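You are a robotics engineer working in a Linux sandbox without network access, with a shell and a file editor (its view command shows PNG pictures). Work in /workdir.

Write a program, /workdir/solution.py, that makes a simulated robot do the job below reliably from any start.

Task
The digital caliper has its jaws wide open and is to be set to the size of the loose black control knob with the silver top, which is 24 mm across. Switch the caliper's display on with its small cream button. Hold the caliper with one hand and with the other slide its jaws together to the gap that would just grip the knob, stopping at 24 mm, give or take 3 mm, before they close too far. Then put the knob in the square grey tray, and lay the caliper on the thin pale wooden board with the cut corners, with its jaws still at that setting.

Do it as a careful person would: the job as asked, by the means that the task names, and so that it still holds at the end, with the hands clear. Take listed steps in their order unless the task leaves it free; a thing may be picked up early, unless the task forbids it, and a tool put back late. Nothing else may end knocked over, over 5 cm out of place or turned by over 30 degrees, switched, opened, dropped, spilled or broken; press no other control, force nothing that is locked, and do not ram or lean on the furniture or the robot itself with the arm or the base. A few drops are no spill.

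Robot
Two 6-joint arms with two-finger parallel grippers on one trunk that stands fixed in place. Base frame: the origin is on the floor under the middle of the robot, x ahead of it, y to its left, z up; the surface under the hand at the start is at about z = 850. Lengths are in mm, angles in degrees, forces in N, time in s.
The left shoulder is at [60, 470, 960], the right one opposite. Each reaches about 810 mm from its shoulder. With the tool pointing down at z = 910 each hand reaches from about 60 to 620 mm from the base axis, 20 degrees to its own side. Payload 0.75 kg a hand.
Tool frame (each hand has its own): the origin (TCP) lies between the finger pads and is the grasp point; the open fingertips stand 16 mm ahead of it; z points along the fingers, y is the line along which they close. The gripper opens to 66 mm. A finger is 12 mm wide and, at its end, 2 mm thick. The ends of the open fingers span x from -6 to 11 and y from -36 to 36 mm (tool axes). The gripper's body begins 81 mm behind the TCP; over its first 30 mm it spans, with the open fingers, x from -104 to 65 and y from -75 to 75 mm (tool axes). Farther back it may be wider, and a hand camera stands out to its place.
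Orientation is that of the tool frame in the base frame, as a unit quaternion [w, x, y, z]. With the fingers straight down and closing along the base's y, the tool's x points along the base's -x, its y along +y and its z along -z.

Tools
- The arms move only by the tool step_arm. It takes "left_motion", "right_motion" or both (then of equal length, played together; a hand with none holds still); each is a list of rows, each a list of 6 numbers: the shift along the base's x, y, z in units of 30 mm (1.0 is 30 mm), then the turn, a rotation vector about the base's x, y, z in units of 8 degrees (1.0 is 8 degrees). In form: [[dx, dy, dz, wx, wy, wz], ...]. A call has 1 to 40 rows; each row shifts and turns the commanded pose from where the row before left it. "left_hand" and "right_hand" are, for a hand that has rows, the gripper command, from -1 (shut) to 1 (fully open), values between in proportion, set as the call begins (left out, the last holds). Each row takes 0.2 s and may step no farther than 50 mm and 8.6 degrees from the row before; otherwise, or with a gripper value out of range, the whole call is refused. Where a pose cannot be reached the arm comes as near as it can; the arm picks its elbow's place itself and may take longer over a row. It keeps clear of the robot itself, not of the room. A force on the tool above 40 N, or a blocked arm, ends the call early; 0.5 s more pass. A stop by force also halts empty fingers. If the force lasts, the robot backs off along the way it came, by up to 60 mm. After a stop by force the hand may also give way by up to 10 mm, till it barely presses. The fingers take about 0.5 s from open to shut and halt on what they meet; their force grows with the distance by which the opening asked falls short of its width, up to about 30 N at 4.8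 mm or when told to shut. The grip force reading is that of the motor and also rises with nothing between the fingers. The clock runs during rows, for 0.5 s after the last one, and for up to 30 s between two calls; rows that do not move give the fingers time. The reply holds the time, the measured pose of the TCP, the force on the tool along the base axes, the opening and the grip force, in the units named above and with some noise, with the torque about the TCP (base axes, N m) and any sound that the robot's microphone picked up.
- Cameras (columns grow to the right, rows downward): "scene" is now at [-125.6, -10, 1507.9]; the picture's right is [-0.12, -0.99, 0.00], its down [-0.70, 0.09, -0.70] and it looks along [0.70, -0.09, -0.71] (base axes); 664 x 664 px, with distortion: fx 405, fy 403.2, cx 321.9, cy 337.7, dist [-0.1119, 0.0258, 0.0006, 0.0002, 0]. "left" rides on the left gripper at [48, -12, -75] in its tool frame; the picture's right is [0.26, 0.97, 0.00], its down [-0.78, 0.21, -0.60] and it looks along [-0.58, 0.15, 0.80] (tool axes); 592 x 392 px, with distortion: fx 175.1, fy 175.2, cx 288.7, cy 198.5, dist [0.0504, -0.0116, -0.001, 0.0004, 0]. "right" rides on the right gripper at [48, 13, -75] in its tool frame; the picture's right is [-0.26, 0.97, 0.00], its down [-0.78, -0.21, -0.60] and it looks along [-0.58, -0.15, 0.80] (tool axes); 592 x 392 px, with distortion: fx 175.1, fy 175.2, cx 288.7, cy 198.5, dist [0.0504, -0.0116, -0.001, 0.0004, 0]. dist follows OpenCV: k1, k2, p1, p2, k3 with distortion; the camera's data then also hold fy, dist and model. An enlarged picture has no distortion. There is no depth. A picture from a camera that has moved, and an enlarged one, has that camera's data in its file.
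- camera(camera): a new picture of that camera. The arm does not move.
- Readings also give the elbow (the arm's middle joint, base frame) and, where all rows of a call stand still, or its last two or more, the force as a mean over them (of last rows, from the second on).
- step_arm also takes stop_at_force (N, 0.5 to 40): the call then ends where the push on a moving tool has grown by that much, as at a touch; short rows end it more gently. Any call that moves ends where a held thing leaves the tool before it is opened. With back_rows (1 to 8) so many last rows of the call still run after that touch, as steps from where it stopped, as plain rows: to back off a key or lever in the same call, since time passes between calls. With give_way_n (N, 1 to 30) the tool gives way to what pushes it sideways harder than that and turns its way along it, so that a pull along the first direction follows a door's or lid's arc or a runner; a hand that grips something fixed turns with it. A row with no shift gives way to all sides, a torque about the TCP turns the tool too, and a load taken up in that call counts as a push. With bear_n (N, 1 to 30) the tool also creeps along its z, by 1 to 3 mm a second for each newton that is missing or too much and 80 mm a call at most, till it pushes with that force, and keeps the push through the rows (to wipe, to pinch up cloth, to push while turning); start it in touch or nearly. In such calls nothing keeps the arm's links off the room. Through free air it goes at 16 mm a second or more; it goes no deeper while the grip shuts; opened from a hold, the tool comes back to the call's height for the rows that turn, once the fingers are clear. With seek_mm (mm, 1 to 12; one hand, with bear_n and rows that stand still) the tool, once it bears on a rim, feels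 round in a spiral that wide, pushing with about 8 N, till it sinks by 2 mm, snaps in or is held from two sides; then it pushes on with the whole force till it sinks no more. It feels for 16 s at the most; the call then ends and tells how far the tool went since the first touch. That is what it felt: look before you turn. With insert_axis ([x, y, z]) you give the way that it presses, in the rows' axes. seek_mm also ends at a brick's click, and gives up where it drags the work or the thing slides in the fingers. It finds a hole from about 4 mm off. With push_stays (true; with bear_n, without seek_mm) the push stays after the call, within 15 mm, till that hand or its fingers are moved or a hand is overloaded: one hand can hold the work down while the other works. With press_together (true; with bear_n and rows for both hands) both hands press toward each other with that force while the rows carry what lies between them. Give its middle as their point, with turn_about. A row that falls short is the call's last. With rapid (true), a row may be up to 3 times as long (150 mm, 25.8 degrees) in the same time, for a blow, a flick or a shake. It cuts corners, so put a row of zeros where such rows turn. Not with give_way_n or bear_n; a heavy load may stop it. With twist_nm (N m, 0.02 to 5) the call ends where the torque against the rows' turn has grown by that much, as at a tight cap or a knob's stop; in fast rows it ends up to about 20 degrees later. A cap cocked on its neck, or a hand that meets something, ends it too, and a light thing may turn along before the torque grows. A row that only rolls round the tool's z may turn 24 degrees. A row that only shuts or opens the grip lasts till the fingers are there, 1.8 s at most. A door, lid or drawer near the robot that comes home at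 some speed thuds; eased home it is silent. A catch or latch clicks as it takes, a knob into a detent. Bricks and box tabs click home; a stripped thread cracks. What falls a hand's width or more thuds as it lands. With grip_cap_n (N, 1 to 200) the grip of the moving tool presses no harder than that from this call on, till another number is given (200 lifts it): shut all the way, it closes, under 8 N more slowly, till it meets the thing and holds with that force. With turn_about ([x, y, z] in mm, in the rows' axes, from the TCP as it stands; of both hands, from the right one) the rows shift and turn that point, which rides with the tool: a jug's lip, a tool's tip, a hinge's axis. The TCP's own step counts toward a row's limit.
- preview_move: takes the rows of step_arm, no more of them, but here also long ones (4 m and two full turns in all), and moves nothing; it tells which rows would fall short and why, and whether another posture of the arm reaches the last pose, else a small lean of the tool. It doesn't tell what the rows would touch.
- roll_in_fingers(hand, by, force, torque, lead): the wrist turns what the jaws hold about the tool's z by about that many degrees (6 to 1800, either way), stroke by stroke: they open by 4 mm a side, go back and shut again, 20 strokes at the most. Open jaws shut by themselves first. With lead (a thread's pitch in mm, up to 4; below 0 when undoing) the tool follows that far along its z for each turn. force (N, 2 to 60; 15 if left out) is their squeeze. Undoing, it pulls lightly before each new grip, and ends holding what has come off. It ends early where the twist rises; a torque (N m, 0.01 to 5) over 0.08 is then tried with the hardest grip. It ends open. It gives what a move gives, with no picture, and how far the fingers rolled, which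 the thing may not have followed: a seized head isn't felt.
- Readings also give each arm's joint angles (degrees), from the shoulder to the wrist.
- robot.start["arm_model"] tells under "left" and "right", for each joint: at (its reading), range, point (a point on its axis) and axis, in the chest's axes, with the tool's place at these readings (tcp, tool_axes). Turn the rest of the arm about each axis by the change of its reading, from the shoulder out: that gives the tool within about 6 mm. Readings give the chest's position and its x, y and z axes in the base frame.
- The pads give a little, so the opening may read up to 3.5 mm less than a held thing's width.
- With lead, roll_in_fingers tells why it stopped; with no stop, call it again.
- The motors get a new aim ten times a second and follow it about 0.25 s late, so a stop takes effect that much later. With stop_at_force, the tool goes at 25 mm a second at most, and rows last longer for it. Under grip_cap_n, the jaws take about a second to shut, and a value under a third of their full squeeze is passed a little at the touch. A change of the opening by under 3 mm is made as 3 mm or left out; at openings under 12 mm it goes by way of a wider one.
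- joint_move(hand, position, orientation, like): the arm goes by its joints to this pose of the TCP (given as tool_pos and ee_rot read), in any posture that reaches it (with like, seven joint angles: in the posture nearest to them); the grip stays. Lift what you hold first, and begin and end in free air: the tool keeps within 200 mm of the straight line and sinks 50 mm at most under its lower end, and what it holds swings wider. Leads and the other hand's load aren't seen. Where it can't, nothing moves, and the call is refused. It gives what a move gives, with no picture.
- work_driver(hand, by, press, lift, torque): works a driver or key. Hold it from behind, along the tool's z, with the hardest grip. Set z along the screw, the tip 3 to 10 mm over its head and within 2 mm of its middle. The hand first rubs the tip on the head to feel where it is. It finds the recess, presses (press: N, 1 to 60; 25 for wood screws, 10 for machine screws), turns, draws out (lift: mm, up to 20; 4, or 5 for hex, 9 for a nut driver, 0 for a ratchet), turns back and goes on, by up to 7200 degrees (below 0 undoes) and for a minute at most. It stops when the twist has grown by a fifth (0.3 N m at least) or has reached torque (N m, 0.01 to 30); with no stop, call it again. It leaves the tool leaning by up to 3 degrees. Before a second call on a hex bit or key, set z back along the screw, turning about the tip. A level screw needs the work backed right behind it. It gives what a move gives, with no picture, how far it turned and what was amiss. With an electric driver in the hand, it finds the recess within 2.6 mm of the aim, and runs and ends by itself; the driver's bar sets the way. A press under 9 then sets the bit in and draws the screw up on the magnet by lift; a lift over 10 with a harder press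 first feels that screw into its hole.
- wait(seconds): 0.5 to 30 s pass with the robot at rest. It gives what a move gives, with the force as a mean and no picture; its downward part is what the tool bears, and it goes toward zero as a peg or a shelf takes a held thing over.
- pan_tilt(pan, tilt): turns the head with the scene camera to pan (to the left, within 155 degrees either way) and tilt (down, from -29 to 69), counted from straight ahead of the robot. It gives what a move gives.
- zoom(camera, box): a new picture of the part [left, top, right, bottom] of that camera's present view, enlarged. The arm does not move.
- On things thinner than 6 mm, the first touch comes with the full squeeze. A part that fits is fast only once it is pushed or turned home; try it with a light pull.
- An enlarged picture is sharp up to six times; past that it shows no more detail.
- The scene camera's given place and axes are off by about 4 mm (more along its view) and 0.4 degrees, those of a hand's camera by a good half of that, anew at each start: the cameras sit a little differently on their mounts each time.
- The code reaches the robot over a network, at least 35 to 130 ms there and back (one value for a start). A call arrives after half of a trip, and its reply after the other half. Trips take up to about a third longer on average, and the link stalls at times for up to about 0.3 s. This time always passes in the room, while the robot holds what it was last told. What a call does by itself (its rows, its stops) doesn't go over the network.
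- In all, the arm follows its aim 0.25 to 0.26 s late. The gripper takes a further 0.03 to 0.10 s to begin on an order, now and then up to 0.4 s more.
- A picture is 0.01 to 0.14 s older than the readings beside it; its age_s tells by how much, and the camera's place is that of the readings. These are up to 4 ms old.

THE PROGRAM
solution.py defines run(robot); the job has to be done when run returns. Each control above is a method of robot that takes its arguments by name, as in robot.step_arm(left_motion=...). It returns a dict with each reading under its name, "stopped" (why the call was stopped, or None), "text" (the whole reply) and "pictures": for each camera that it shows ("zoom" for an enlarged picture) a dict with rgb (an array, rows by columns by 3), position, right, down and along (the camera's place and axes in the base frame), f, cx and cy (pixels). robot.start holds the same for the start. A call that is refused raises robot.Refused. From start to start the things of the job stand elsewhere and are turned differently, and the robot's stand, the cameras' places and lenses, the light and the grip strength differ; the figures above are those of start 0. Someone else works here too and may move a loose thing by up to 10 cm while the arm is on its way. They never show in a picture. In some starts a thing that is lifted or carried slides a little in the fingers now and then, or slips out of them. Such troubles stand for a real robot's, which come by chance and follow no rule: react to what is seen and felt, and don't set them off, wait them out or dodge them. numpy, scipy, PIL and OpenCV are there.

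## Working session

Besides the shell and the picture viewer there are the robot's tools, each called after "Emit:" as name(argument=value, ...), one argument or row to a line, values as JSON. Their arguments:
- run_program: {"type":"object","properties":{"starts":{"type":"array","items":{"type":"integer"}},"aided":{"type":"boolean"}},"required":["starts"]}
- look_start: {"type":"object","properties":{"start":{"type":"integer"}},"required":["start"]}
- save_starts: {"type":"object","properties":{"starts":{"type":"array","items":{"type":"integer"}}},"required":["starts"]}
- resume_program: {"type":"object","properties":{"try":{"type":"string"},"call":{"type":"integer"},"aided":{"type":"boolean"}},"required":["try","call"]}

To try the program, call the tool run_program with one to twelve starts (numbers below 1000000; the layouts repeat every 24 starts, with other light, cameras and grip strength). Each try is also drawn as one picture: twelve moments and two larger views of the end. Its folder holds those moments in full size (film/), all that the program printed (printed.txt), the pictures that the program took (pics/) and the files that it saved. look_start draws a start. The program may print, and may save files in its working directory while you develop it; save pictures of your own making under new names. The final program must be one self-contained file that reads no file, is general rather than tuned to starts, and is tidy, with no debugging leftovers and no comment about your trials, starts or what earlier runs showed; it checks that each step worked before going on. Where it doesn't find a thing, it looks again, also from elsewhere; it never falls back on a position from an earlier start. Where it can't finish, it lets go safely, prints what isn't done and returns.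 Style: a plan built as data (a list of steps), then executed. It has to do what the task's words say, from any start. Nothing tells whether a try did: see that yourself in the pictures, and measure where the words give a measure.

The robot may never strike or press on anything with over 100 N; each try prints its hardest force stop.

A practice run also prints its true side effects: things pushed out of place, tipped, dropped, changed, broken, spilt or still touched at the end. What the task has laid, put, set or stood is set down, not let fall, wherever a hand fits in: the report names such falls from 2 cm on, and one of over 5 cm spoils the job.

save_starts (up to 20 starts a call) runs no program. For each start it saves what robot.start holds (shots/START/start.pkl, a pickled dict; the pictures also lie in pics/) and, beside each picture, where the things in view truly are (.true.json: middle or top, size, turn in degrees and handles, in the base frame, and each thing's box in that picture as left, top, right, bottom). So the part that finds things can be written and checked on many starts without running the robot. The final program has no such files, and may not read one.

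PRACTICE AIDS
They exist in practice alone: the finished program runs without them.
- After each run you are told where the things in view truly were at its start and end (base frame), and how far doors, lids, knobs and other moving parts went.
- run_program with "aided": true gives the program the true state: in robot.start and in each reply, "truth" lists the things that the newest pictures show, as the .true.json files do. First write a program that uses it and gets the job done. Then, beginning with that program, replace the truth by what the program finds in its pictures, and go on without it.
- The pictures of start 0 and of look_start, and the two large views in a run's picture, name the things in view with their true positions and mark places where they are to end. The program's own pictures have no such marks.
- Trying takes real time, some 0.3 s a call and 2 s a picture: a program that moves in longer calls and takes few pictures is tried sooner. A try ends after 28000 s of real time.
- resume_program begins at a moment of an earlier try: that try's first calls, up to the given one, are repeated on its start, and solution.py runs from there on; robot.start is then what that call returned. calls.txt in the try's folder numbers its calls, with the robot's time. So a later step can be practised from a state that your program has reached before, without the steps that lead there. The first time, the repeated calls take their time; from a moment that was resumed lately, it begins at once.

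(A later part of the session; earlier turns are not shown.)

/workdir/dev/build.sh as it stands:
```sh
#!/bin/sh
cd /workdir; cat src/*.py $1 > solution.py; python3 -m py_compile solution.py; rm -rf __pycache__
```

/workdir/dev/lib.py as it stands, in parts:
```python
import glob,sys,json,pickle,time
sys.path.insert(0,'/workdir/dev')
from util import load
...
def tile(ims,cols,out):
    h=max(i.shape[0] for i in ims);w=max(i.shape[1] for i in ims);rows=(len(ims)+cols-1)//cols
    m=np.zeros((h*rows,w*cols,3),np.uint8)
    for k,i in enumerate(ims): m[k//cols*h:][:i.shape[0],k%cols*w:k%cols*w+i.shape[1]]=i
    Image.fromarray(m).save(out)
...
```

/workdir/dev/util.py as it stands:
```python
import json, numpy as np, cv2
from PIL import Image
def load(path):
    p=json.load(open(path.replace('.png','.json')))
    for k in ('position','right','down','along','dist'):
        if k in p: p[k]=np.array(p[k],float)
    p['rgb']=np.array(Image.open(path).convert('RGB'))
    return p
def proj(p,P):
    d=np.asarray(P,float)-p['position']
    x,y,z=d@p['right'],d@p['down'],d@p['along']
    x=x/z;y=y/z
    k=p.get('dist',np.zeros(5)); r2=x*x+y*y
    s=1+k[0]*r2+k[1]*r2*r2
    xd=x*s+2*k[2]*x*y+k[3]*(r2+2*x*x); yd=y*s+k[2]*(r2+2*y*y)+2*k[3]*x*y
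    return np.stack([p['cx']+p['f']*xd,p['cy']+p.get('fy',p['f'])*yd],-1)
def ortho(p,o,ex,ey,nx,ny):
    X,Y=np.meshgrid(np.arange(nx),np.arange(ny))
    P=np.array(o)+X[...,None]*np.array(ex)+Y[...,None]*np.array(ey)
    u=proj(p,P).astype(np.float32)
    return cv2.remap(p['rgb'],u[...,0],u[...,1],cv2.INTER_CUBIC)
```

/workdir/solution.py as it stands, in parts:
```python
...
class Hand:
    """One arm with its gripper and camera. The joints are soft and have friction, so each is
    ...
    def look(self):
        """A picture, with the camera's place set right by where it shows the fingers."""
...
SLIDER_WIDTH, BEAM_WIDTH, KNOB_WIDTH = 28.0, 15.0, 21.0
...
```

Emit:
run_program(
  starts=[1032,1033,1034,1035,1036,1037,1038,1039,1040,1041,1042,1071],
)

```text
start 1032: the program ran to its end; ended at 289 s after 158 calls; force stops 0; side effects: none; picture: runs/030_start1032/film.png
truly, at the start (base frame, mm): digital caliper middle [347.0, -24.0, 853.0], turned -90.0 degrees; caliper slider middle [359.0, -20.0, 857.0], slid to 70.0 (shut 0.0, open 149.0); spare control knob middle [450.0, 100.0, 857.0], turned -90.0 degrees; grey tray top [480.0, 200.0, 854.0], turned -90.0 degrees; maple cover blank middle [291.0, -307.0, 854.0], turned 19.0 degrees; grey tray middle [480.0, 200.0, 862.0], turned -90.0 degrees; soldering jig middle [540.0, 20.0, 864.0], turned -75.0 degrees; pot nut spanner middle [480.0, 325.0, 851.0], turned -88.0 degrees; white guitar pick middle [528.0, 295.0, 851.0], turned -86.0 degrees; orange guitar pick middle [528.0, 335.0, 851.0], turned -122.0 degrees
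truly, at the end (base frame, mm): caliper power button middle [300.0, -274.0, 872.0], slid to -0.0 (shut 0.0, open 1.0); digital caliper middle [277.0, -315.0, 861.0], turned -117.0 degrees; caliper slider middle [309.0, -276.0, 864.0], slid to 24.2 (shut 0.0, open 149.0); spare control knob middle [481.0, 199.0, 861.0], turned -89.0 degrees; grey tray top [480.0, 200.0, 854.0], turned -90.0 degrees; maple cover blank middle [291.0, -307.0, 854.0], turned 19.0 degrees; spare guitar neck middle [505.0, -453.0, 863.0], turned -90.0 degrees; pot nut spanner middle [480.0, 325.0, 851.0], turned -88.0 degrees; brass wire brush middle [532.0, 519.0, 862.0], turned -98.0 degrees; orange guitar pick middle [528.0, 335.0, 851.0], turned -122.0 degrees; kitchen scale tare button middle [594.0, -425.0, 869.0], slid to -0.0 (shut 0.0, open 2.0); long fret stone middle [575.0, -535.0, 856.0], turned -86.0 degrees; white guitar pick middle [528.0, 295.0, 851.0], turned -86.0 degrees; grey tray middle [480.0, 200.0, 862.0], turned -90.0 degrees; yoghurt cup middle [584.0, 594.0, 877.0], turned -160.0 degrees; green screwdriver middle [568.0, -695.0, 858.0], turned -85.0 degrees
truly, parts that move: caliper slider slides from 0 (shut) to 149 (open) mm: 70 at the start, 24.2 to 72.2 on the way, 24.2 at the end; filter pointer knob turns from 0 (shut) to 150 (open) degrees: 135 at the start, 135 to 135 on the way, 135 at the end; kitchen scale tare button slides from 0 (shut) to 2 (open) mm: -0 at the start, -0 to -0 on the way, -0 at the end; caliper power button slides from 0 (shut) to 1 (open) mm: -0 at the start, -0 to 1 on the way, -0 at the end; amplifier volume knob turns from 0 (shut) to 300 (open) degrees: 0 at the start, 0 to 0 on the way, 0 at the end
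Next: switch the caliper's display on.
Beginning again: the caliper is not where it was.
Next: switch the caliper's display on.
Next: slide the jaws to the knob's size.
Next: put the knob in the tray.
Next: lay the caliper on the board.
The job is done.

start 1033: the program ran to its end; ended at 317 s after 171 calls; force stops 0; side effects: none; picture: runs/030_start1033/film.png
truly, at the start (base frame, mm): digital caliper middle [331.0, -18.0, 853.0], turned -95.0 degrees; caliper slider middle [342.0, -15.0, 857.0], slid to 70.0 (shut 0.0, open 149.0); spare control knob middle [449.0, 92.0, 857.0], turned 19.0 degrees; grey tray top [552.0, 136.0, 854.0], turned -113.0 degrees; maple cover blank middle [357.0, -356.0, 854.0], turned 4.0 degrees; pot nut spanner middle [480.0, 275.0, 851.0], turned -88.0 degrees; grey tray middle [552.0, 136.0, 862.0], turned -113.0 degrees; white guitar pick middle [528.0, 245.0, 851.0], turned -85.0 degrees; soldering jig middle [540.0, -30.0, 864.0], turned -75.0 degrees; orange guitar pick middle [528.0, 285.0, 851.0], turned -121.0 degrees
truly, at the end (base frame, mm): caliper power button middle [371.0, -337.0, 872.0], slid to -0.0 (shut 0.0, open 1.0); digital caliper middle [336.0, -372.0, 861.0], turned -132.0 degrees; caliper slider middle [379.0, -341.0, 864.0], slid to 22.2 (shut 0.0, open 149.0); spare control knob middle [556.0, 136.0, 861.0], turned 25.0 degrees; grey tray top [552.0, 136.0, 854.0], turned -113.0 degrees; maple cover blank middle [357.0, -356.0, 854.0], turned 4.0 degrees; spare guitar neck middle [505.0, -503.0, 863.0], turned -90.0 degrees; brass wire brush middle [532.0, 469.0, 862.0], turned -97.0 degrees; pot nut spanner middle [480.0, 275.0, 851.0], turned -88.0 degrees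; kitchen scale tare button middle [594.0, -475.0, 869.0], slid to -0.0 (shut 0.0, open 2.0); orange guitar pick middle [528.0, 285.0, 851.0], turned -121.0 degrees; yoghurt cup middle [584.0, 545.0, 877.0], turned -160.0 degrees; long fret stone middle [575.0, -585.0, 856.0], turned -86.0 degrees; white guitar pick middle [528.0, 245.0, 851.0], turned -85.0 degrees; plastic template middle [308.0, 610.0, 731.0], turned -90.0 degrees; white plastic strip middle [278.0, 686.0, 730.0], turned -90.0 degrees
truly, parts that move: caliper slider slides from 0 (shut) to 149 (open) mm: 70 at the start, 22.1 to 71 on the way, 22.2 at the end; filter pointer knob turns from 0 (shut) to 150 (open) degrees: 135 at the start, 135 to 135 on the way, 135 at the end; bass tone knob turns from 0 (shut) to 300 (open) degrees: 250 at the start, 250 to 250 on the way, 250 at the end; caliper power button slides from 0 (shut) to 1 (open) mm: -0 at the start, -0 to 1 on the way, -0 at the end; amplifier volume knob turns from 0 (shut) to 300 (open) degrees: 0 at the start, 0 to 0 on the way, 0 at the end; amplifier power switch turns from -22 (shut) to 22 (open) degrees: -22 at the start, -22 to -22 on the way, -22 at the end; kitchen scale tare button slides from 0 (shut) to 2 (open) mm: -0 at the start, -0 to -0 on the way, -0 at the end
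Next: switch the caliper's display on.
Next: slide the jaws to the knob's size.
Next: put the knob in the tray.
Next: lay the caliper on the board.
Beginning again: stopped in row 7 (right hand): the held thing left the tool; the commanded pose is now the measured one.
Next: lay the caliper on the board.
The job is done.

start 1034: the program ran to its end; ended at 265 s after 151 calls; force stops 0; side effects: none; picture: runs/030_start1034/film.png
truly, at the start (base frame, mm): digital caliper middle [397.0, -24.0, 853.0], turned -90.0 degrees; caliper slider middle [409.0, -20.0, 857.0], slid to 70.0 (shut 0.0, open 149.0); spare control knob middle [500.0, 100.0, 857.0], turned -90.0 degrees; grey tray top [572.0, 193.0, 854.0], turned 97.0 degrees; maple cover blank middle [425.0, -248.0, 854.0], turned -121.0 degrees; grey tray middle [572.0, 193.0, 862.0], turned 97.0 degrees; soldering jig middle [590.0, 20.0, 864.0], turned -75.0 degrees; pot nut spanner middle [530.0, 325.0, 851.0], turned -88.0 degrees
truly, at the end (base frame, mm): caliper power button middle [444.0, -214.0, 872.0], slid to -0.0 (shut 0.0, open 1.0); digital caliper middle [418.0, -253.0, 861.0], turned -122.0 degrees; caliper slider middle [453.0, -217.0, 864.0], slid to 24.7 (shut 0.0, open 149.0); spare control knob middle [576.0, 192.0, 861.0], turned -90.0 degrees; grey tray top [572.0, 193.0, 854.0], turned 97.0 degrees; maple cover blank middle [425.0, -248.0, 854.0], turned -121.0 degrees; spare guitar neck middle [555.0, -453.0, 863.0], turned -90.0 degrees; pot nut spanner middle [530.0, 325.0, 851.0], turned -88.0 degrees; brass wire brush middle [582.0, 519.0, 862.0], turned -98.0 degrees; orange guitar pick middle [578.0, 335.0, 851.0], turned -122.0 degrees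; kitchen scale tare button middle [644.0, -425.0, 869.0], slid to -0.0 (shut 0.0, open 2.0); long fret stone middle [625.0, -535.0, 856.0], turned -86.0 degrees; white guitar pick middle [578.0, 295.0, 851.0], turned -86.0 degrees; plastic template middle [359.0, 660.0, 731.0], turned -90.0 degrees; yoghurt cup middle [634.0, 594.0, 877.0], turned -160.0 degrees; green screwdriver middle [618.0, -695.0, 858.0], turned -85.0 degrees
truly, parts that move: caliper slider slides from 0 (shut) to 149 (open) mm: 70 at the start, 24.7 to 72.8 on the way, 24.7 at the end; kitchen scale tare button slides from 0 (shut) to 2 (open) mm: -0 at the start, -0 to -0 on the way, -0 at the end; caliper power button slides from 0 (shut) to 1 (open) mm: -0 at the start, -0 to 1 on the way, -0 at the end; amplifier volume knob turns from 0 (shut) to 300 (open) degrees: 0 at the start, 0 to 0 on the way, 0 at the end
Next: switch the caliper's display on.
Next: slide the jaws to the knob's size.
Next: put the knob in the tray.
Next: lay the caliper on the board.
The job is done.

start 1035: the program ran to its end; ended at 722 s after 397 calls; force stops 0; side effects: none; picture: runs/030_start1035/film.png
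truly, at the start (base frame, mm): digital caliper middle [341.0, -47.0, 853.0], turned -99.0 degrees; caliper slider middle [353.0, -45.0, 857.0], slid to 70.0 (shut 0.0, open 149.0); spare control knob middle [450.0, 50.0, 857.0], turned -90.0 degrees; grey tray top [475.0, 139.0, 854.0], turned -15.0 degrees; maple cover blank middle [264.0, -272.0, 854.0], turned 155.0 degrees; grey tray middle [475.0, 139.0, 862.0], turned -15.0 degrees; soldering jig middle [540.0, -30.0, 864.0], turned -75.0 degrees; pot nut spanner middle [480.0, 275.0, 851.0], turned -88.0 degrees; white guitar pick middle [528.0, 245.0, 851.0], turned -85.0 degrees; orange guitar pick middle [528.0, 285.0, 851.0], turned -121.0 degrees
truly, at the end (base frame, mm): caliper power button middle [242.0, -244.0, 872.0], slid to -0.0 (shut 0.0, open 1.0); digital caliper middle [269.0, -285.0, 861.0], turned -54.0 degrees; caliper slider middle [248.0, -237.0, 864.0], slid to 23.0 (shut 0.0, open 149.0); spare control knob middle [480.0, 133.0, 861.0], turned -163.0 degrees; grey tray top [475.0, 139.0, 854.0], turned -15.0 degrees; maple cover blank middle [264.0, -271.0, 854.0], turned 155.0 degrees; spare guitar neck middle [505.0, -503.0, 863.0], turned -90.0 degrees; brass wire brush middle [532.0, 469.0, 862.0], turned -97.0 degrees; pot nut spanner middle [480.0, 275.0, 851.0], turned -88.0 degrees; kitchen scale tare button middle [594.0, -475.0, 869.0], slid to -0.0 (shut 0.0, open 2.0); orange guitar pick middle [528.0, 285.0, 851.0], turned -121.0 degrees; yoghurt cup middle [584.0, 545.0, 877.0], turned -160.0 degrees; long fret stone middle [575.0, -585.0, 856.0], turned -86.0 degrees; plastic template middle [308.0, 610.0, 731.0], turned -90.0 degrees; white guitar pick middle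 [528.0, 245.0, 851.0], turned -85.0 degrees; white plastic strip middle [278.0, 686.0, 730.0], turned -90.0 degrees
truly, parts that move: caliper slider slides from 0 (shut) to 149 (open) mm: 70 at the start, 23 to 71.9 on the way, 23 at the end; kitchen scale tare button slides from 0 (shut) to 2 (open) mm: -0 at the start, -0 to -0 on the way, -0 at the end; caliper power button slides from 0 (shut) to 1 (open) mm: -0 at the start, -0 to 0.8 on the way, -0 at the end; amplifier volume knob turns from 0 (shut) to 300 (open) degrees: 0 at the start, 0 to 0 on the way, 0 at the end; filter pointer knob turns from 0 (shut) to 150 (open) degrees: 135 at the start, 135 to 135 on the way, 135 at the end; amplifier power switch turns from -22 (shut) to 22 (open) degrees: -22 at the start, -22 to -22 on the way, -22 at the end
Next: switch the caliper's display on.
Next: slide the jaws to the knob's size.
Next: put the knob in the tray.
Beginning again: the left hand missed its grip.
Next: put the knob in the tray.
Beginning again: the left hand missed its grip.
Next: put the knob in the tray.
Beginning again: the left hand missed its grip.
Next: put the knob in the tray.
Next: put the knob in the tray.
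Beginning again: the left hand missed its grip.
Next: put the knob in the tray.
Beginning again: the left hand missed its grip.
Next: put the knob in the tray.
Beginning again: the left hand missed its grip.
Next: put the knob in the tray.
Beginning again: the left hand missed its grip.
Next: put the knob in the tray.
Beginning again: the left hand missed its grip.
Next: put the knob in the tray.
Beginning again: the left hand missed its grip.
Next: put the knob in the tray.
Beginning again: the left hand missed its grip.
Next: put the knob in the tray.
Next: lay the caliper on the board.
The job is done.

start 1036: the program ran to its end; ended at 272 s after 157 calls; force stops 0; side effects: none; picture: runs/030_start1036/film.png
truly, at the start (base frame, mm): digital caliper middle [397.0, -24.0, 853.0], turned -90.0 degrees; caliper slider middle [409.0, -20.0, 857.0], slid to 70.0 (shut 0.0, open 149.0); spare control knob middle [500.0, 100.0, 857.0], turned -90.0 degrees; grey tray top [548.0, 196.0, 854.0], turned 8.0 degrees; maple cover blank middle [341.0, -304.0, 854.0], turned 147.0 degrees; grey tray middle [548.0, 196.0, 862.0], turned 8.0 degrees; soldering jig middle [590.0, 20.0, 864.0], turned -75.0 degrees; pot nut spanner middle [530.0, 325.0, 851.0], turned -88.0 degrees; white guitar pick middle [578.0, 295.0, 851.0], turned -86.0 degrees
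truly, at the end (base frame, mm): caliper power button middle [321.0, -271.0, 872.0], slid to -0.0 (shut 0.0, open 1.0); digital caliper middle [343.0, -315.0, 861.0], turned -61.0 degrees; caliper slider middle [328.0, -265.0, 864.0], slid to 22.7 (shut 0.0, open 149.0); spare control knob middle [555.0, 194.0, 861.0], turned -90.0 degrees; grey tray top [548.0, 196.0, 854.0], turned 8.0 degrees; maple cover blank middle [341.0, -303.0, 854.0], turned 147.0 degrees; spare guitar neck middle [555.0, -453.0, 863.0], turned -90.0 degrees; pot nut spanner middle [530.0, 325.0, 851.0], turned -88.0 degrees; brass wire brush middle [582.0, 519.0, 862.0], turned -98.0 degrees; orange guitar pick middle [578.0, 335.0, 851.0], turned -122.0 degrees; white guitar pick middle [578.0, 295.0, 851.0], turned -86.0 degrees; kitchen scale tare button middle [644.0, -425.0, 869.0], slid to -0.0 (shut 0.0, open 2.0); long fret stone middle [625.0, -535.0, 856.0], turned -86.0 degrees; plastic template middle [359.0, 660.0, 731.0], turned -90.0 degrees; grey tray middle [548.0, 196.0, 862.0], turned 8.0 degrees; yoghurt cup middle [634.0, 594.0, 877.0], turned -160.0 degrees
truly, parts that move: caliper slider slides from 0 (shut) to 149 (open) mm: 70 at the start, 22.5 to 74.7 on the way, 22.7 at the end; filter pointer knob turns from 0 (shut) to 150 (open) degrees: 135 at the start, 135 to 135 on the way, 135 at the end; caliper power button slides from 0 (shut) to 1 (open) mm: -0 at the start, -0 to 1 on the way, -0 at the end; amplifier volume knob turns from 0 (shut) to 300 (open) degrees: 0 at the start, 0 to 0 on the way, 0 at the end; kitchen scale tare button slides from 0 (shut) to 2 (open) mm: -0 at the start, -0 to -0 on the way, -0 at the end
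Next: switch the caliper's display on.
Next: slide the jaws to the knob's size.
Next: put the knob in the tray.
Next: lay the caliper on the board.
The job is done.

start 1037: the program ran to its end; ended at 288 s after 158 calls; force stops 0; side effects: none; picture: runs/030_start1037/film.png
truly, at the start (base frame, mm): digital caliper middle [348.0, 26.0, 853.0], turned -90.0 degrees; caliper slider middle [359.0, 30.0, 857.0], slid to 70.0 (shut 0.0, open 149.0); spare control knob middle [450.0, 150.0, 857.0], turned -90.0 degrees; grey tray top [457.0, 251.0, 854.0], turned 7.0 degrees; maple cover blank middle [327.0, -227.0, 854.0], turned 10.0 degrees; grey tray middle [457.0, 251.0, 862.0], turned 7.0 degrees; soldering jig middle [540.0, 70.0, 864.0], turned -75.0 degrees; pot nut spanner middle [480.0, 375.0, 851.0], turned -88.0 degrees; white guitar pick middle [528.0, 345.0, 851.0], turned -85.0 degrees; orange guitar pick middle [528.0, 385.0, 851.0], turned -121.0 degrees; steel bridge plate middle [645.0, 60.0, 857.0], turned -98.0 degrees; amplifier volume knob middle [720.0, 328.0, 1053.0], turned to 0.0 degrees (shut 0.0, open 300.0); silver jack plug middle [708.0, 374.0, 1053.0], turned -90.0 degrees
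truly, at the end (base frame, mm): caliper power button middle [339.0, -190.0, 872.0], slid to -0.0 (shut 0.0, open 1.0); digital caliper middle [321.0, -234.0, 861.0], turned -109.0 degrees; caliper slider middle [348.0, -191.0, 864.0], slid to 24.7 (shut 0.0, open 149.0); spare control knob middle [459.0, 248.0, 861.0], turned -91.0 degrees; grey tray top [457.0, 251.0, 854.0], turned 7.0 degrees; maple cover blank middle [335.0, -228.0, 854.0], turned 9.0 degrees; spare guitar neck middle [505.0, -403.0, 863.0], turned -90.0 degrees; pot nut spanner middle [480.0, 375.0, 851.0], turned -88.0 degrees; orange guitar pick middle [528.0, 385.0, 851.0], turned -121.0 degrees; grey tray middle [457.0, 251.0, 862.0], turned 7.0 degrees; white guitar pick middle [528.0, 345.0, 851.0], turned -85.0 degrees; brass wire brush middle [532.0, 569.0, 862.0], turned -97.0 degrees; long fret stone middle [575.0, -485.0, 856.0], turned -86.0 degrees; kitchen scale tare button middle [594.0, -375.0, 869.0], slid to -0.0 (shut 0.0, open 2.0); green screwdriver middle [568.0, -645.0, 858.0], turned -85.0 degrees; orange screwdriver middle [613.0, -635.0, 858.0], turned -85.0 degrees
truly, parts that move: caliper slider slides from 0 (shut) to 149 (open) mm: 70 at the start, 24.7 to 73.5 on the way, 24.7 at the end; amplifier volume knob turns from 0 (shut) to 300 (open) degrees: 0 at the start, 0 to 0 on the way, 0 at the end; filter pointer knob turns from 0 (shut) to 150 (open) degrees: 135 at the start, 135 to 135 on the way, 135 at the end; kitchen scale tare button slides from 0 (shut) to 2 (open) mm: -0 at the start, -0 to -0 on the way, -0 at the end; caliper power button slides from 0 (shut) to 1 (open) mm: -0 at the start, -0 to 1 on the way, -0 at the end
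Next: switch the caliper's display on.
Beginning again: the caliper is not where it was.
Next: switch the caliper's display on.
Next: slide the jaws to the knob's size.
Next: put the knob in the tray.
Next: lay the caliper on the board.
The job is done.

start 1038: the program ran to its end; ended at 362 s after 201 calls; force stops 0; side effects: none; picture: runs/030_start1038/film.png
truly, at the start (base frame, mm): digital caliper middle [363.0, 74.0, 853.0], turned 1.0 degrees; caliper slider middle [359.0, 85.0, 857.0], slid to 70.0 (shut 0.0, open 149.0); spare control knob middle [450.0, 140.0, 857.0], turned 152.0 degrees; grey tray top [506.0, 245.0, 854.0], turned 155.0 degrees; maple cover blank middle [372.0, -290.0, 854.0], turned -101.0 degrees; grey tray middle [506.0, 245.0, 862.0], turned 155.0 degrees; soldering jig middle [540.0, 70.0, 864.0], turned -75.0 degrees; pot nut spanner middle [480.0, 375.0, 851.0], turned -88.0 degrees; white guitar pick middle [528.0, 345.0, 851.0], turned -86.0 degrees; orange guitar pick middle [528.0, 385.0, 851.0], turned -122.0 degrees; steel bridge plate middle [645.0, 60.0, 857.0], turned -98.0 degrees; amplifier volume knob middle [720.0, 328.0, 1053.0], turned to 0.0 degrees (shut 0.0, open 300.0)
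truly, at the end (base frame, mm): caliper power button middle [382.0, -252.0, 872.0], slid to -0.0 (shut 0.0, open 1.0); digital caliper middle [370.0, -297.0, 861.0], turned -102.0 degrees; caliper slider middle [391.0, -251.0, 864.0], slid to 24.5 (shut 0.0, open 149.0); spare control knob middle [510.0, 244.0, 861.0], turned 153.0 degrees; grey tray top [506.0, 245.0, 854.0], turned 155.0 degrees; maple cover blank middle [378.0, -291.0, 854.0], turned -101.0 degrees; spare guitar neck middle [505.0, -403.0, 863.0], turned -90.0 degrees; pot nut spanner middle [480.0, 375.0, 851.0], turned -88.0 degrees; orange guitar pick middle [528.0, 385.0, 851.0], turned -122.0 degrees; white guitar pick middle [528.0, 345.0, 851.0], turned -86.0 degrees; brass wire brush middle [532.0, 569.0, 862.0], turned -98.0 degrees; long fret stone middle [575.0, -485.0, 856.0], turned -86.0 degrees; kitchen scale tare button middle [594.0, -375.0, 869.0], slid to -0.0 (shut 0.0, open 2.0); grey tray middle [506.0, 245.0, 862.0], turned 155.0 degrees; green screwdriver middle [568.0, -645.0, 858.0], turned -85.0 degrees; yoghurt cup middle [584.0, 644.0, 877.0], turned -160.0 degrees
truly, parts that move: caliper slider slides from 0 (shut) to 149 (open) mm: 70 at the start, 24.5 to 72.4 on the way, 24.5 at the end; amplifier volume knob turns from 0 (shut) to 300 (open) degrees: 0 at the start, 0 to 0 on the way, 0 at the end; filter pointer knob turns from 0 (shut) to 150 (open) degrees: 135 at the start, 135 to 135 on the way, 135 at the end; kitchen scale tare button slides from 0 (shut) to 2 (open) mm: -0 at the start, -0 to -0 on the way, -0 at the end; caliper power button slides from 0 (shut) to 1 (open) mm: -0 at the start, -0 to 1 on the way, -0 at the end; amplifier power switch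 turns from -22 (shut) to 22 (open) degrees: -22 at the start, -22 to -22 on the way, -22 at the end
Next: switch the caliper's display on.
Next: slide the jaws to the knob's size.
Next: slide the jaws to the knob's size.
Next: put the knob in the tray.
Next: lay the caliper on the board.
The job is done.

start 1039: the program ran to its end; ended at 299 s after 157 calls; force stops 0; side effects: none; picture: runs/030_start1039/film.png
truly, at the start (base frame, mm): digital caliper middle [397.0, -18.0, 853.0], turned -100.0 degrees; caliper slider middle [409.0, -16.0, 857.0], slid to 70.0 (shut 0.0, open 149.0); spare control knob middle [501.0, 80.0, 857.0], turned -32.0 degrees; grey tray top [545.0, 204.0, 854.0], turned 95.0 degrees; maple cover blank middle [347.0, -304.0, 854.0], turned -104.0 degrees; grey tray middle [545.0, 204.0, 862.0], turned 95.0 degrees; soldering jig middle [590.0, 20.0, 864.0], turned -75.0 degrees; pot nut spanner middle [530.0, 325.0, 851.0], turned -88.0 degrees; white guitar pick middle [578.0, 295.0, 851.0], turned -85.0 degrees
truly, at the end (base frame, mm): caliper power button middle [351.0, -271.0, 872.0], slid to -0.0 (shut 0.0, open 1.0); digital caliper middle [338.0, -316.0, 861.0], turned -104.0 degrees; caliper slider middle [361.0, -271.0, 864.0], slid to 24.3 (shut 0.0, open 149.0); spare control knob middle [549.0, 203.0, 861.0], turned -31.0 degrees; grey tray top [544.0, 204.0, 854.0], turned 95.0 degrees; maple cover blank middle [347.0, -304.0, 854.0], turned -103.0 degrees; spare guitar neck middle [555.0, -453.0, 863.0], turned -90.0 degrees; pot nut spanner middle [530.0, 325.0, 851.0], turned -88.0 degrees; brass wire brush middle [582.0, 519.0, 862.0], turned -97.0 degrees; orange guitar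 pick middle [578.0, 335.0, 851.0], turned -121.0 degrees; white guitar pick middle [578.0, 295.0, 851.0], turned -85.0 degrees; kitchen scale tare button middle [644.0, -425.0, 869.0], slid to -0.0 (shut 0.0, open 2.0); long fret stone middle [625.0, -535.0, 856.0], turned -86.0 degrees; plastic template middle [358.0, 660.0, 731.0], turned -90.0 degrees; grey tray middle [544.0, 204.0, 862.0], turned 95.0 degrees; yoghurt cup middle [634.0, 595.0, 877.0], turned -160.0 degrees
truly, parts that move: caliper slider slides from 0 (shut) to 149 (open) mm: 70 at the start, 24.3 to 71.6 on the way, 24.3 at the end; filter pointer knob turns from 0 (shut) to 150 (open) degrees: 135 at the start, 135 to 135 on the way, 135 at the end; caliper power button slides from 0 (shut) to 1 (open) mm: -0 at the start, -0 to 1 on the way, -0 at the end; amplifier volume knob turns from 0 (shut) to 300 (open) degrees: 0 at the start, 0 to 0 on the way, 0 at the end; amplifier power switch turns from -22 (shut) to 22 (open) degrees: -22 at the start, -22 to -22 on the way, -22 at the end; kitchen scale tare button slides from 0 (shut) to 2 (open) mm: -0 at the start, -0 to -0 on the way, -0 at the end
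Next: switch the caliper's display on.
Next: slide the jaws to the knob's size.
Next: put the knob in the tray.
Next: lay the caliper on the board.
Beginning again: the caliper is not where it was.
Next: lay the caliper on the board.
The job is done.

start 1040: the program ran to its end; ended at 306 s after 165 calls; force stops 0; side effects: none; picture: runs/030_start1040/film.png
truly, at the start (base frame, mm): caliper power button middle [343.0, 43.0, 864.0], slid to -0.0 (shut 0.0, open 1.0); digital caliper middle [341.0, 41.0, 853.0], turned -80.0 degrees; caliper slider middle [351.0, 46.0, 857.0], slid to 70.0 (shut 0.0, open 149.0); spare control knob middle [456.0, 140.0, 857.0], turned 48.0 degrees; grey tray top [518.0, 244.0, 854.0], turned -106.0 degrees; maple cover blank middle [287.0, -208.0, 854.0], turned 0.0 degrees; grey tray middle [518.0, 244.0, 862.0], turned -106.0 degrees; pot nut spanner middle [480.0, 375.0, 851.0], turned -88.0 degrees; white guitar pick middle [528.0, 345.0, 851.0], turned -86.0 degrees; orange guitar pick middle [528.0, 385.0, 851.0], turned -122.0 degrees; soldering jig middle [540.0, 70.0, 864.0], turned -75.0 degrees; amplifier volume knob middle [720.0, 328.0, 1053.0], turned to 0.0 degrees (shut 0.0, open 300.0); silver jack plug middle [708.0, 374.0, 1053.0], turned -90.0 degrees; steel bridge plate middle [645.0, 60.0, 857.0], turned -98.0 degrees; brass wire brush middle [532.0, 569.0, 862.0], turned -98.0 degrees
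truly, at the end (base frame, mm): caliper power button middle [273.0, -183.0, 872.0], slid to -0.0 (shut 0.0, open 1.0); digital caliper middle [295.0, -226.0, 861.0], turned -60.0 degrees; caliper slider middle [279.0, -177.0, 864.0], slid to 23.3 (shut 0.0, open 149.0); spare control knob middle [520.0, 243.0, 861.0], turned 48.0 degrees; grey tray top [518.0, 244.0, 854.0], turned -106.0 degrees; maple cover blank middle [287.0, -208.0, 854.0], turned 0.0 degrees; spare guitar neck middle [505.0, -403.0, 863.0], turned -90.0 degrees; pot nut spanner middle [480.0, 375.0, 851.0], turned -88.0 degrees; orange guitar pick middle [528.0, 385.0, 851.0], turned -122.0 degrees; white guitar pick middle [528.0, 345.0, 851.0], turned -86.0 degrees; long fret stone middle [575.0, -485.0, 856.0], turned -86.0 degrees; brass wire brush middle [532.0, 569.0, 862.0], turned -98.0 degrees; kitchen scale tare button middle [594.0, -375.0, 869.0], slid to -0.0 (shut 0.0, open 2.0); green screwdriver middle [568.0, -645.0, 858.0], turned -85.0 degrees; grey tray middle [518.0, 244.0, 862.0], turned -106.0 degrees; orange screwdriver middle [613.0, -635.0, 858.0], turned -85.0 degrees
truly, parts that move: caliper power button slides from 0 (shut) to 1 (open) mm: -0 at the start, -0 to 1 on the way, -0 at the end; caliper slider slides from 0 (shut) to 149 (open) mm: 70 at the start, 23.3 to 74.3 on the way, 23.3 at the end; amplifier volume knob turns from 0 (shut) to 300 (open) degrees: 0 at the start, 0 to 0 on the way, 0 at the end; filter pointer knob turns from 0 (shut) to 150 (open) degrees: 135 at the start, 135 to 135 on the way, 135 at the end; amplifier power switch turns from -22 (shut) to 22 (open) degrees: -22 at the start, -22 to -22 on the way, -22 at the end; kitchen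 scale tare button slides from 0 (shut) to 2 (open) mm: -0 at the start, -0 to -0 on the way, -0 at the end
Next: switch the caliper's display on.
Next: slide the jaws to the knob's size.
Next: put the knob in the tray.
Next: lay the caliper on the board.
Beginning again: the caliper is not where it was.
Next: lay the caliper on the board.
The job is done.

start 1041: the program ran to its end; ended at 323 s after 182 calls; force stops 0; side effects: none; picture: runs/030_start1041/film.png
truly, at the start (base frame, mm): digital caliper middle [397.0, -24.0, 853.0], turned -90.0 degrees; caliper slider middle [409.0, -20.0, 857.0], slid to 70.0 (shut 0.0, open 149.0); spare control knob middle [497.0, 111.0, 857.0], turned 116.0 degrees; grey tray top [598.0, 165.0, 854.0], turned -72.0 degrees; maple cover blank middle [358.0, -245.0, 854.0], turned -111.0 degrees; soldering jig middle [590.0, 20.0, 864.0], turned -75.0 degrees; grey tray middle [598.0, 165.0, 862.0], turned -72.0 degrees; pot nut spanner middle [530.0, 325.0, 851.0], turned -88.0 degrees; white guitar pick middle [578.0, 295.0, 851.0], turned -86.0 degrees
truly, at the end (base frame, mm): caliper power button middle [371.0, -212.0, 872.0], slid to -0.0 (shut 0.0, open 1.0); digital caliper middle [349.0, -256.0, 861.0], turned -114.0 degrees; caliper slider middle [380.0, -214.0, 864.0], slid to 23.1 (shut 0.0, open 149.0); spare control knob middle [602.0, 159.0, 861.0], turned 116.0 degrees; grey tray top [598.0, 165.0, 854.0], turned -72.0 degrees; maple cover blank middle [358.0, -245.0, 854.0], turned -111.0 degrees; spare guitar neck middle [555.0, -453.0, 863.0], turned -90.0 degrees; pot nut spanner middle [530.0, 325.0, 851.0], turned -88.0 degrees; brass wire brush middle [582.0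, 519.0, 862.0], turned -98.0 degrees; orange guitar pick middle [578.0, 335.0, 851.0], turned -122.0 degrees; white guitar pick middle [578.0, 295.0, 851.0], turned -86.0 degrees; long fret stone middle [625.0, -535.0, 856.0], turned -86.0 degrees; plastic template middle [359.0, 660.0, 731.0], turned -90.0 degrees; kitchen scale tare button middle [644.0, -425.0, 869.0], slid to -0.0 (shut 0.0, open 2.0); yoghurt cup middle [634.0, 594.0, 877.0], turned -160.0 degrees; green screwdriver middle [618.0, -695.0, 858.0], turned -85.0 degrees
truly, parts that move: caliper slider slides from 0 (shut) to 149 (open) mm: 70 at the start, 23 to 73.2 on the way, 23.1 at the end; filter pointer knob turns from 0 (shut) to 150 (open) degrees: 135 at the start, 135 to 135 on the way, 135 at the end; kitchen scale tare button slides from 0 (shut) to 2 (open) mm: -0 at the start, -0 to -0 on the way, -0 at the end; caliper power button slides from 0 (shut) to 1 (open) mm: -0 at the start, -0 to 1 on the way, -0 at the end; amplifier volume knob turns from 0 (shut) to 300 (open) degrees: 0 at the start, 0 to 0 on the way, 0 at the end
Next: switch the caliper's display on.
Next: slide the jaws to the knob's size.
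Next: put the knob in the tray.
Next: lay the caliper on the board.
Beginning again: stopped in row 10 (right hand): the held thing left the tool; the commanded pose is now the measured one.
Next: lay the caliper on the board.
The job is done.

start 1042: the program ran to its end; ended at 276 s after 151 calls; force stops 0; side effects: none; picture: runs/030_start1042/film.png
truly, at the start (base frame, mm): digital caliper middle [348.0, 26.0, 853.0], turned -90.0 degrees; caliper slider middle [359.0, 30.0, 857.0], slid to 70.0 (shut 0.0, open 149.0); spare control knob middle [450.0, 150.0, 857.0], turned -90.0 degrees; grey tray top [475.0, 244.0, 854.0], turned 156.0 degrees; maple cover blank middle [341.0, -201.0, 854.0], turned 8.0 degrees; grey tray middle [475.0, 244.0, 862.0], turned 156.0 degrees; soldering jig middle [540.0, 70.0, 864.0], turned -75.0 degrees; pot nut spanner middle [480.0, 375.0, 851.0], turned -88.0 degrees; white guitar pick middle [528.0, 345.0, 851.0], turned -85.0 degrees; orange guitar pick middle [528.0, 385.0, 851.0], turned -121.0 degrees; steel bridge plate middle [645.0, 60.0, 857.0], turned -98.0 degrees; amplifier volume knob middle [720.0, 328.0, 1053.0], turned to 0.0 degrees (shut 0.0, open 300.0); silver jack plug middle [708.0, 374.0, 1053.0], turned -90.0 degrees
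truly, at the end (base frame, mm): caliper power button middle [354.0, -179.0, 872.0], slid to -0.0 (shut 0.0, open 1.0); digital caliper middle [323.0, -215.0, 861.0], turned -127.0 degrees; caliper slider middle [362.0, -183.0, 864.0], slid to 24.1 (shut 0.0, open 149.0); spare control knob middle [481.0, 240.0, 861.0], turned -91.0 degrees; grey tray top [475.0, 244.0, 854.0], turned 156.0 degrees; maple cover blank middle [341.0, -201.0, 854.0], turned 8.0 degrees; spare guitar neck middle [505.0, -403.0, 863.0], turned -90.0 degrees; pot nut spanner middle [480.0, 375.0, 851.0], turned -88.0 degrees; orange guitar pick middle [528.0, 385.0, 851.0], turned -121.0 degrees; white guitar pick middle [528.0, 345.0, 851.0], turned -85.0 degrees; brass wire brush middle [532.0, 569.0, 862.0], turned -97.0 degrees; grey tray middle [475.0, 244.0, 862.0], turned 156.0 degrees; long fret stone middle [575.0, -485.0, 856.0], turned -86.0 degrees; kitchen scale tare button middle [594.0, -375.0, 869.0], slid to -0.0 (shut 0.0, open 2.0); green screwdriver middle [568.0, -645.0, 858.0], turned -85.0 degrees; orange screwdriver middle [613.0, -635.0, 858.0], turned -85.0 degrees
truly, parts that move: caliper slider slides from 0 (shut) to 149 (open) mm: 70 at the start, 24.1 to 71.6 on the way, 24.1 at the end; amplifier volume knob turns from 0 (shut) to 300 (open) degrees: 0 at the start, 0 to 0 on the way, 0 at the end; caliper power button slides from 0 (shut) to 1 (open) mm: -0 at the start, -0 to 1 on the way, -0 at the end; kitchen scale tare button slides from 0 (shut) to 2 (open) mm: -0 at the start, -0 to -0 on the way, -0 at the end
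Next: switch the caliper's display on.
Next: slide the jaws to the knob's size.
Next: put the knob in the tray.
Next: lay the caliper on the board.
The job is done.

start 1071: the program ran to its end; ended at 268 s after 154 calls; force stops 0; side effects: none; picture: runs/030_start1071/film.png
truly, at the start (base frame, mm): digital caliper middle [382.0, -91.0, 853.0], turned -81.0 degrees; caliper slider middle [393.0, -86.0, 857.0], slid to 70.0 (shut 0.0, open 149.0); spare control knob middle [496.0, 59.0, 857.0], turned -169.0 degrees; grey tray top [600.0, 111.0, 854.0], turned -66.0 degrees; maple cover blank middle [375.0, -341.0, 854.0], turned -39.0 degrees; soldering jig middle [590.0, -30.0, 864.0], turned -75.0 degrees; grey tray middle [600.0, 111.0, 862.0], turned -66.0 degrees; pot nut spanner middle [530.0, 275.0, 851.0], turned -88.0 degrees; white guitar pick middle [578.0, 245.0, 851.0], turned -86.0 degrees; orange guitar pick middle [578.0, 285.0, 851.0], turned -122.0 degrees
truly, at the end (base frame, mm): caliper power button middle [369.0, -310.0, 872.0], slid to -0.0 (shut 0.0, open 1.0); digital caliper middle [383.0, -355.0, 861.0], turned -70.0 degrees; caliper slider middle [376.0, -305.0, 864.0], slid to 24.4 (shut 0.0, open 149.0); spare control knob middle [603.0, 107.0, 861.0], turned -169.0 degrees; grey tray top [600.0, 111.0, 854.0], turned -66.0 degrees; maple cover blank middle [381.0, -338.0, 854.0], turned -40.0 degrees; spare guitar neck middle [555.0, -503.0, 863.0], turned -90.0 degrees; brass wire brush middle [582.0, 469.0, 862.0], turned -98.0 degrees; pot nut spanner middle [530.0, 275.0, 851.0], turned -88.0 degrees; plastic template middle [359.0, 610.0, 731.0], turned -90.0 degrees; kitchen scale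 tare button middle [644.0, -475.0, 869.0], slid to -0.0 (shut 0.0, open 2.0); orange guitar pick middle [578.0, 285.0, 851.0], turned -122.0 degrees; yoghurt cup middle [634.0, 544.0, 877.0], turned -160.0 degrees; long fret stone middle [625.0, -585.0, 856.0], turned -86.0 degrees; filter pointer knob middle [618.0, 624.0, 894.0], turned to 135.0 degrees (shut 0.0, open 150.0); white guitar pick middle [578.0, 245.0, 851.0], turned -86.0 degrees
truly, parts that move: caliper slider slides from 0 (shut) to 149 (open) mm: 70 at the start, 24.4 to 70 on the way, 24.4 at the end; filter pointer knob turns from 0 (shut) to 150 (open) degrees: 135 at the start, 135 to 135 on the way, 135 at the end; bass tone knob turns from 0 (shut) to 300 (open) degrees: 250 at the start, 250 to 250 on the way, 250 at the end; kitchen scale tare button slides from 0 (shut) to 2 (open) mm: -0 at the start, -0 to -0 on the way, -0 at the end; caliper power button slides from 0 (shut) to 1 (open) mm: -0 at the start, -0 to 1 on the way, -0 at the end; amplifier volume knob turns from 0 (shut) to 300 (open) degrees: 0 at the start, 0 to 0 on the way, 0 at the end
Next: switch the caliper's display on.
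Next: slide the jaws to the knob's size.
Next: put the knob in the tray.
Next: lay the caliper on the board.
The job is done.
```

```bash
cd /workdir; ls runs/030_start1035/pics | grep png | sort -n | tr '\n' ' ' | sed 's/.png//g'; echo; grep -v step_arm runs/030_start1035/calls.txt | sed -n 14,50p | tr '\n' ';'; cat dev/trace.py; cat > /tmp/v.py <<'E'
import sys; sys.path.insert(0,'/workdir/dev')
from lib import *
d='runs/030_start1035/pics/'
fs=[f for f in sorted(glob.glob(d+'*_left.png'),key=lambda f:int(os.path.basename(f).split('_')[0])) if int(os.path.basename(f).split('_')[0])>85]
ims=[]
for f in fs[:24]:
    im=np.array(Image.open(f).convert('RGB'))[40:260,130:450].copy()
    cv2.putText(im,os.path.basename(f)[:3],(3,16),0,.6,(0,255,0),2); ims.append(im)
tile(ims,6,'/tmp/v.png')
E
python3 /tmp/v.py
```

```text
000_left 000_right 000_scene 005_scene 006_zoom 010_left 014_left 040_scene 041_zoom 045_right 049_right 064_left 068_left 076_left 079_left 081_left 083_left 097_scene 098_zoom 099_zoom 100_zoom 104_left 107_left 118_scene 119_zoom 120_zoom 121_zoom 125_left 128_left 141_scene 142_zoom 143_zoom 144_zoom 148_left 151_left 162_scene 163_zoom 164_zoom 165_zoom 166_zoom 170_right 174_right 206_scene 207_zoom 208_zoom 209_zoom 212_left 216_left 227_scene 228_zoom 229_zoom 230_zoom 233_left 236_left 248_scene 249_zoom 250_zoom 251_zoom 254_left 257_left 269_scene 270_zoom 271_zoom 272_zoom 275_left 278_left 291_scene 292_zoom 293_zoom 294_zoom 297_left 300_left 312_scene 313_zoom 314_zoom 315_zoom 318_left 321_left 334_scene 335_zoom 336_zoom 337_zoom 340_left 343_left 355_scene 356_zoom 357_zoom 358_zoom 361_left 364_left 374_left 394_scene 395_zoom 396_zoom 397_zoom 398_zoom 401_right 404_right 434_scene 435_zoom 436_zoom 437_zoom 438_zoom 
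65 113.3 s camera;67 114.5 s camera;78 137.9 s camera;79 142.3 s zoom;80 144.3 s zoom;81 144.9 s zoom;84 153.3 s camera;87 156.9 s camera;96 172.8 s camera;97 177.5 s zoom;98 179.7 s zoom;99 180.4 s zoom;102 188.6 s camera;105 192.3 s camera;116 210.8 s camera;117 215.5 s zoom;118 217.6 s zoom;119 218.2 s zoom;122 227.2 s camera;125 231.2 s camera;135 248.2 s camera;136 253.2 s zoom;137 255.4 s zoom;138 256.1 s zoom;139 263.8 s zoom;142 274.4 s camera;145 277.8 s camera;175 324.7 s camera;176 329.4 s zoom;177 331.5 s zoom;178 332.1 s zoom;181 339.3 s camera;184 342.6 s camera;195 359.5 s camera;196 363.7 s zoom;197 365.6 s zoom;198 366.1 s zoom;
# ---- development tracing
import functools as _ft, pickle as _pk, time as _tm, builtins as _bi
_LOG=[]; _N=[0]; _F=open('trace.txt','w')
def _t(*a): _bi.print(*a,file=_F,flush=True)
def print(*a):
    _t(*a)
    if not a[0].startswith('Next'): _bi.print(f'[{_N[0]}]',*a)
def _r(a,n=1): return np.round(np.asarray(a,float),n).tolist()
def _wrap(cls,name,after):
    f=getattr(cls,name) if not isinstance(cls,dict) else cls[name]
    @_ft.wraps(f)
    def g(*a,**k):
        try: out=f(*a,**k)
        except Retry as e:
            _t('   !',name,e); raise
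        after(out,*a,**k); return out
    if isinstance(cls,dict): cls[name]=g
    else: setattr(cls,name,g)
def _mv(out,h,goal,**k):
    t=twist(goal,h.pose); _t(f' [{_N[0]}] {h.side}','move',_r(goal[:3,3],0),'hd',round(yaw_of(goal)),'err',_r(t[:3]),_r(t[3:]),'F',_r(h.reading('force'),0),'w',h.reading('width'))
_wrap(Hand,'move',_mv)
_wrap(Hand,'sink',lambda o,h,g: _t(f' [{_N[0]}]   sink',_r(twist(g,h.pose)[:3]),'F',_r(h.reading('force'),0),h.reading('width')))
_wrap(globals(),'gauge',lambda o,v,c,g: _t('    gauge',round(c.gap,1),'->',round(o.gap,1)))
_wrap(globals(),'shift_into_tray',lambda o,v,g: _t('    tray shift',o))
_lb=Hand.learn_bias
def _learn(h,aimed,ways,went):
    a=h.angles; old=h.bias.copy(); _lb(h,aimed,ways,went)
    _LOG.append(('lead',_N[0],h.side,a,aimed-a,went,old,h.bias.copy(),ways,h.pose,h.reading('width'),h.gripped_at is not None))
Hand.learn_bias=_learn
def _td(out,h,goal,*a,**k):
    t=twist(goal,h.pose); _t(f' [{_N[0]}] {h.side} touched err',_r(t[:3]),_r(t[3:]),'F',_r(h.reading('force'),0))
_wrap(Hand,'touch_down',_td)
_wrap(Hand,'ease_off',lambda o,h: _t('   eased',_r(h.pose[:3,3]),_r(h.reading('force'),0)))
_wrap(Hand,'open_to',lambda o,h,w: _t(f' [{_N[0]}] {h.side} open_to',round(w),'->',h.reading('width'),h.reading('grasp_force'),_r(h.pose[:3,3]),_r(h.reading('force'),0)))
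_wrap(Hand,'look',lambda o,h: (_t(f' [{_N[0]}] {h.side} look shift',_r(h.camera_shift)),_LOG.append(('look',_N[0],h.side,h.pose,h.reading('width'),o.correction))))
_si0=sight
def sight(view,model,guess,pivot,*a,**k):
    try: fit=_si0(view,model,guess,pivot,*a,**k)
    except Retry:
        _LOG.append(('sight',_N[0],model.name,guess.pose,guess.gap,None,None,pivot)); raise
    _t('    sight',model.name,'moved',_r(carried(fit.pose,pivot)-carried(guess.pose,pivot)),'tilt',_r(twist(levelled(fit.pose),fit.pose)[3:5]),'yaw',round(yaw_of(fit.pose),1),'z',round(carried(fit.pose,pivot*np.array([1,1,0]))[2]-BENCH_Z,1),'gap',round(fit.gap,1),fit.matched,round(fit.support,2))
    _LOG.append(('sight',_N[0],model.name,guess.pose,guess.gap,fit.pose,fit.gap,pivot))
    return fit
_wrap(Hand,'calibrate',lambda o,h,s,k: _t('    offsets',_r(h.offsets),'left',_r(twist(k,o@s))))
_wrap(Survey,'find',lambda o,s,p,*a: _t(f' [{_N[0]}] found',p.name,_r(o.pose[:2,3]),round(yaw_of(o.pose)),o.view.camera,'toppled' if o.pattern is TOPPLED_KNOB else ''))
def _se(o,view,p,centre,reach,*a,**k):
    if np.ndim(reach)==0 and reach<10: _t('    rating',p.name,round(o[0][0],2),_r(o[0][1],0))
_wrap(globals(),'search',_se)
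_wrap(globals(),'display_contrast',lambda o,v,c: _t('    display',round(float(o),2),'gap',round(c.gap,2),'support',round(c.support,2),'z',round(carried(c.pose,CALIPER_MIDDLE)[2]-BENCH_Z,1),'tilt',_r(twist(levelled(c.pose),c.pose)[3:5])))
class _Counted:
    def __init__(s,r): s._r=r
    def __getattr__(s,n):
        v=getattr(s._r,n)
        if n in('start','Refused'): return v
        def f(**k):
            _N[0]+=1
            out=v(**k)
            if out.get('stopped'): _t('   stopped:',out['text'][:400].replace('\n',' | '))
            return out
        return f
_run=run
def run(robot):
    t0=_tm.time()
    try: _run(_Counted(robot))
    finally:
        _pk.dump(_LOG,open('log.pkl','wb')); _bi.print('calls',_N[0],'real',round(_tm.time()-t0))
```

View /tmp/v.png

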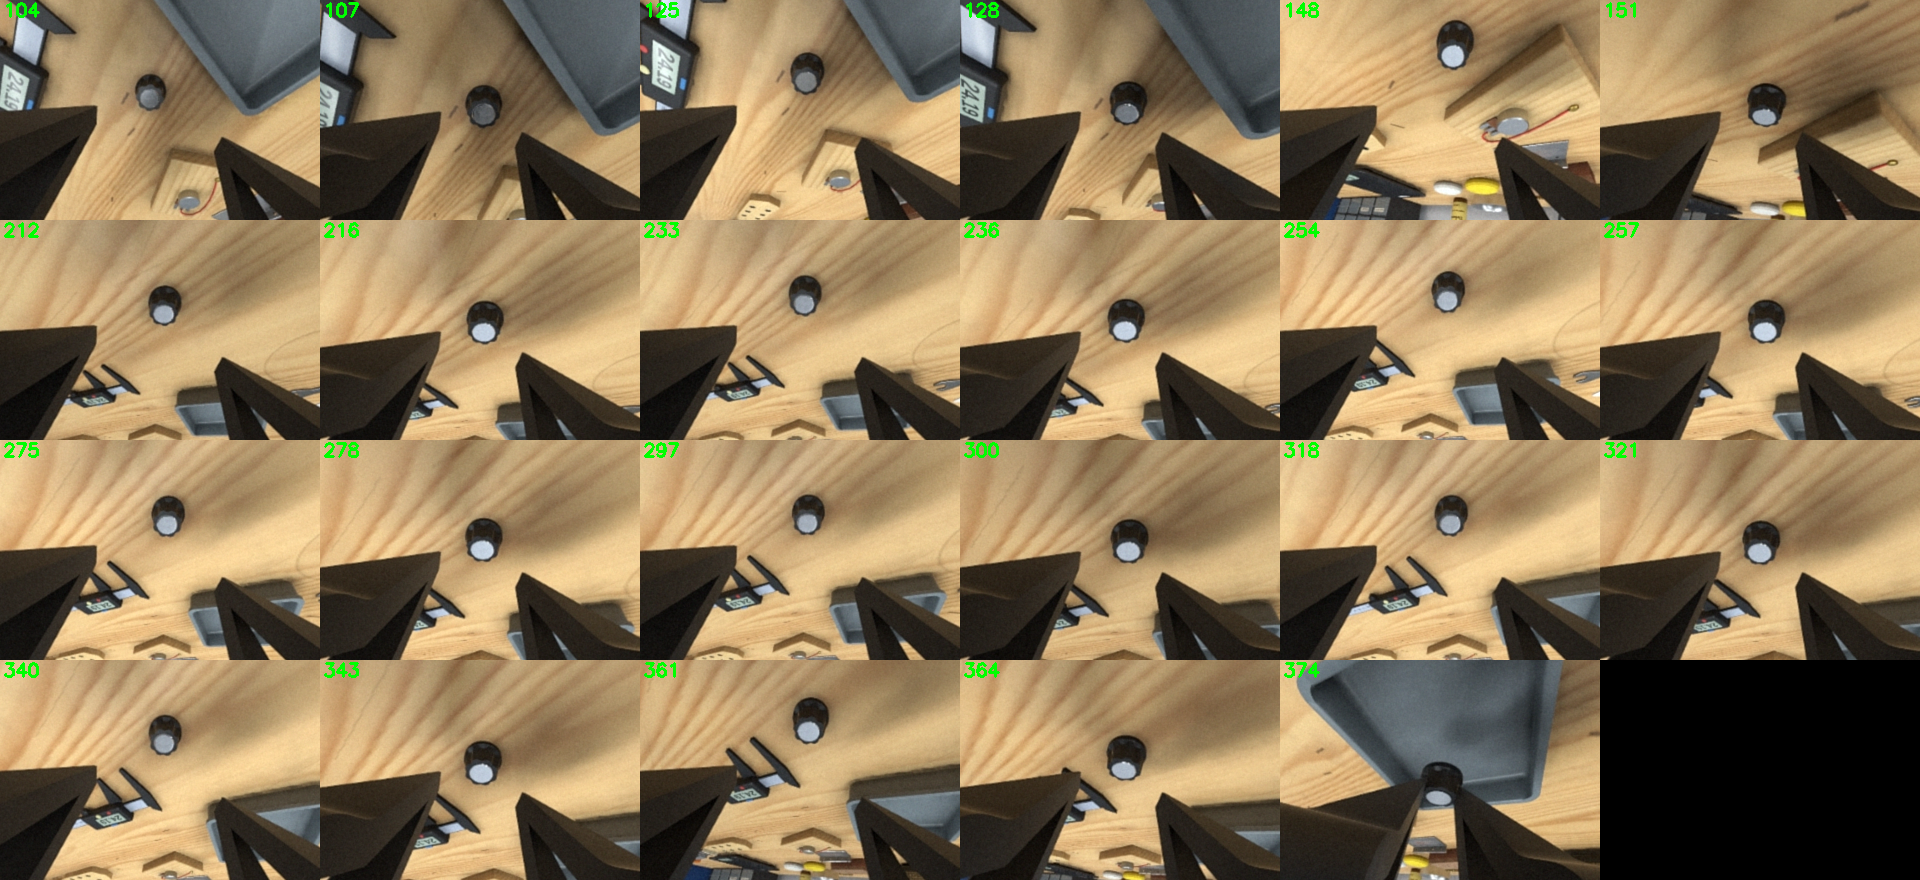

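```bash
cd /workdir; cat > dev/pregrip.py <<'E'
_grip0=Hand.grip
def _grip(h,width):
    if width==KNOB_WIDTH: h.look()
    try: _grip0(h,width)
    finally:
        if width==KNOB_WIDTH: h.look()
Hand.grip=_grip
MOST_ROUNDS=7
E
dev/build.sh "dev/trace.py dev/pregrip.py"; tail -3 solution.py
```

```text
        if width==KNOB_WIDTH: h.look()
Hand.grip=_grip
MOST_ROUNDS=7
```

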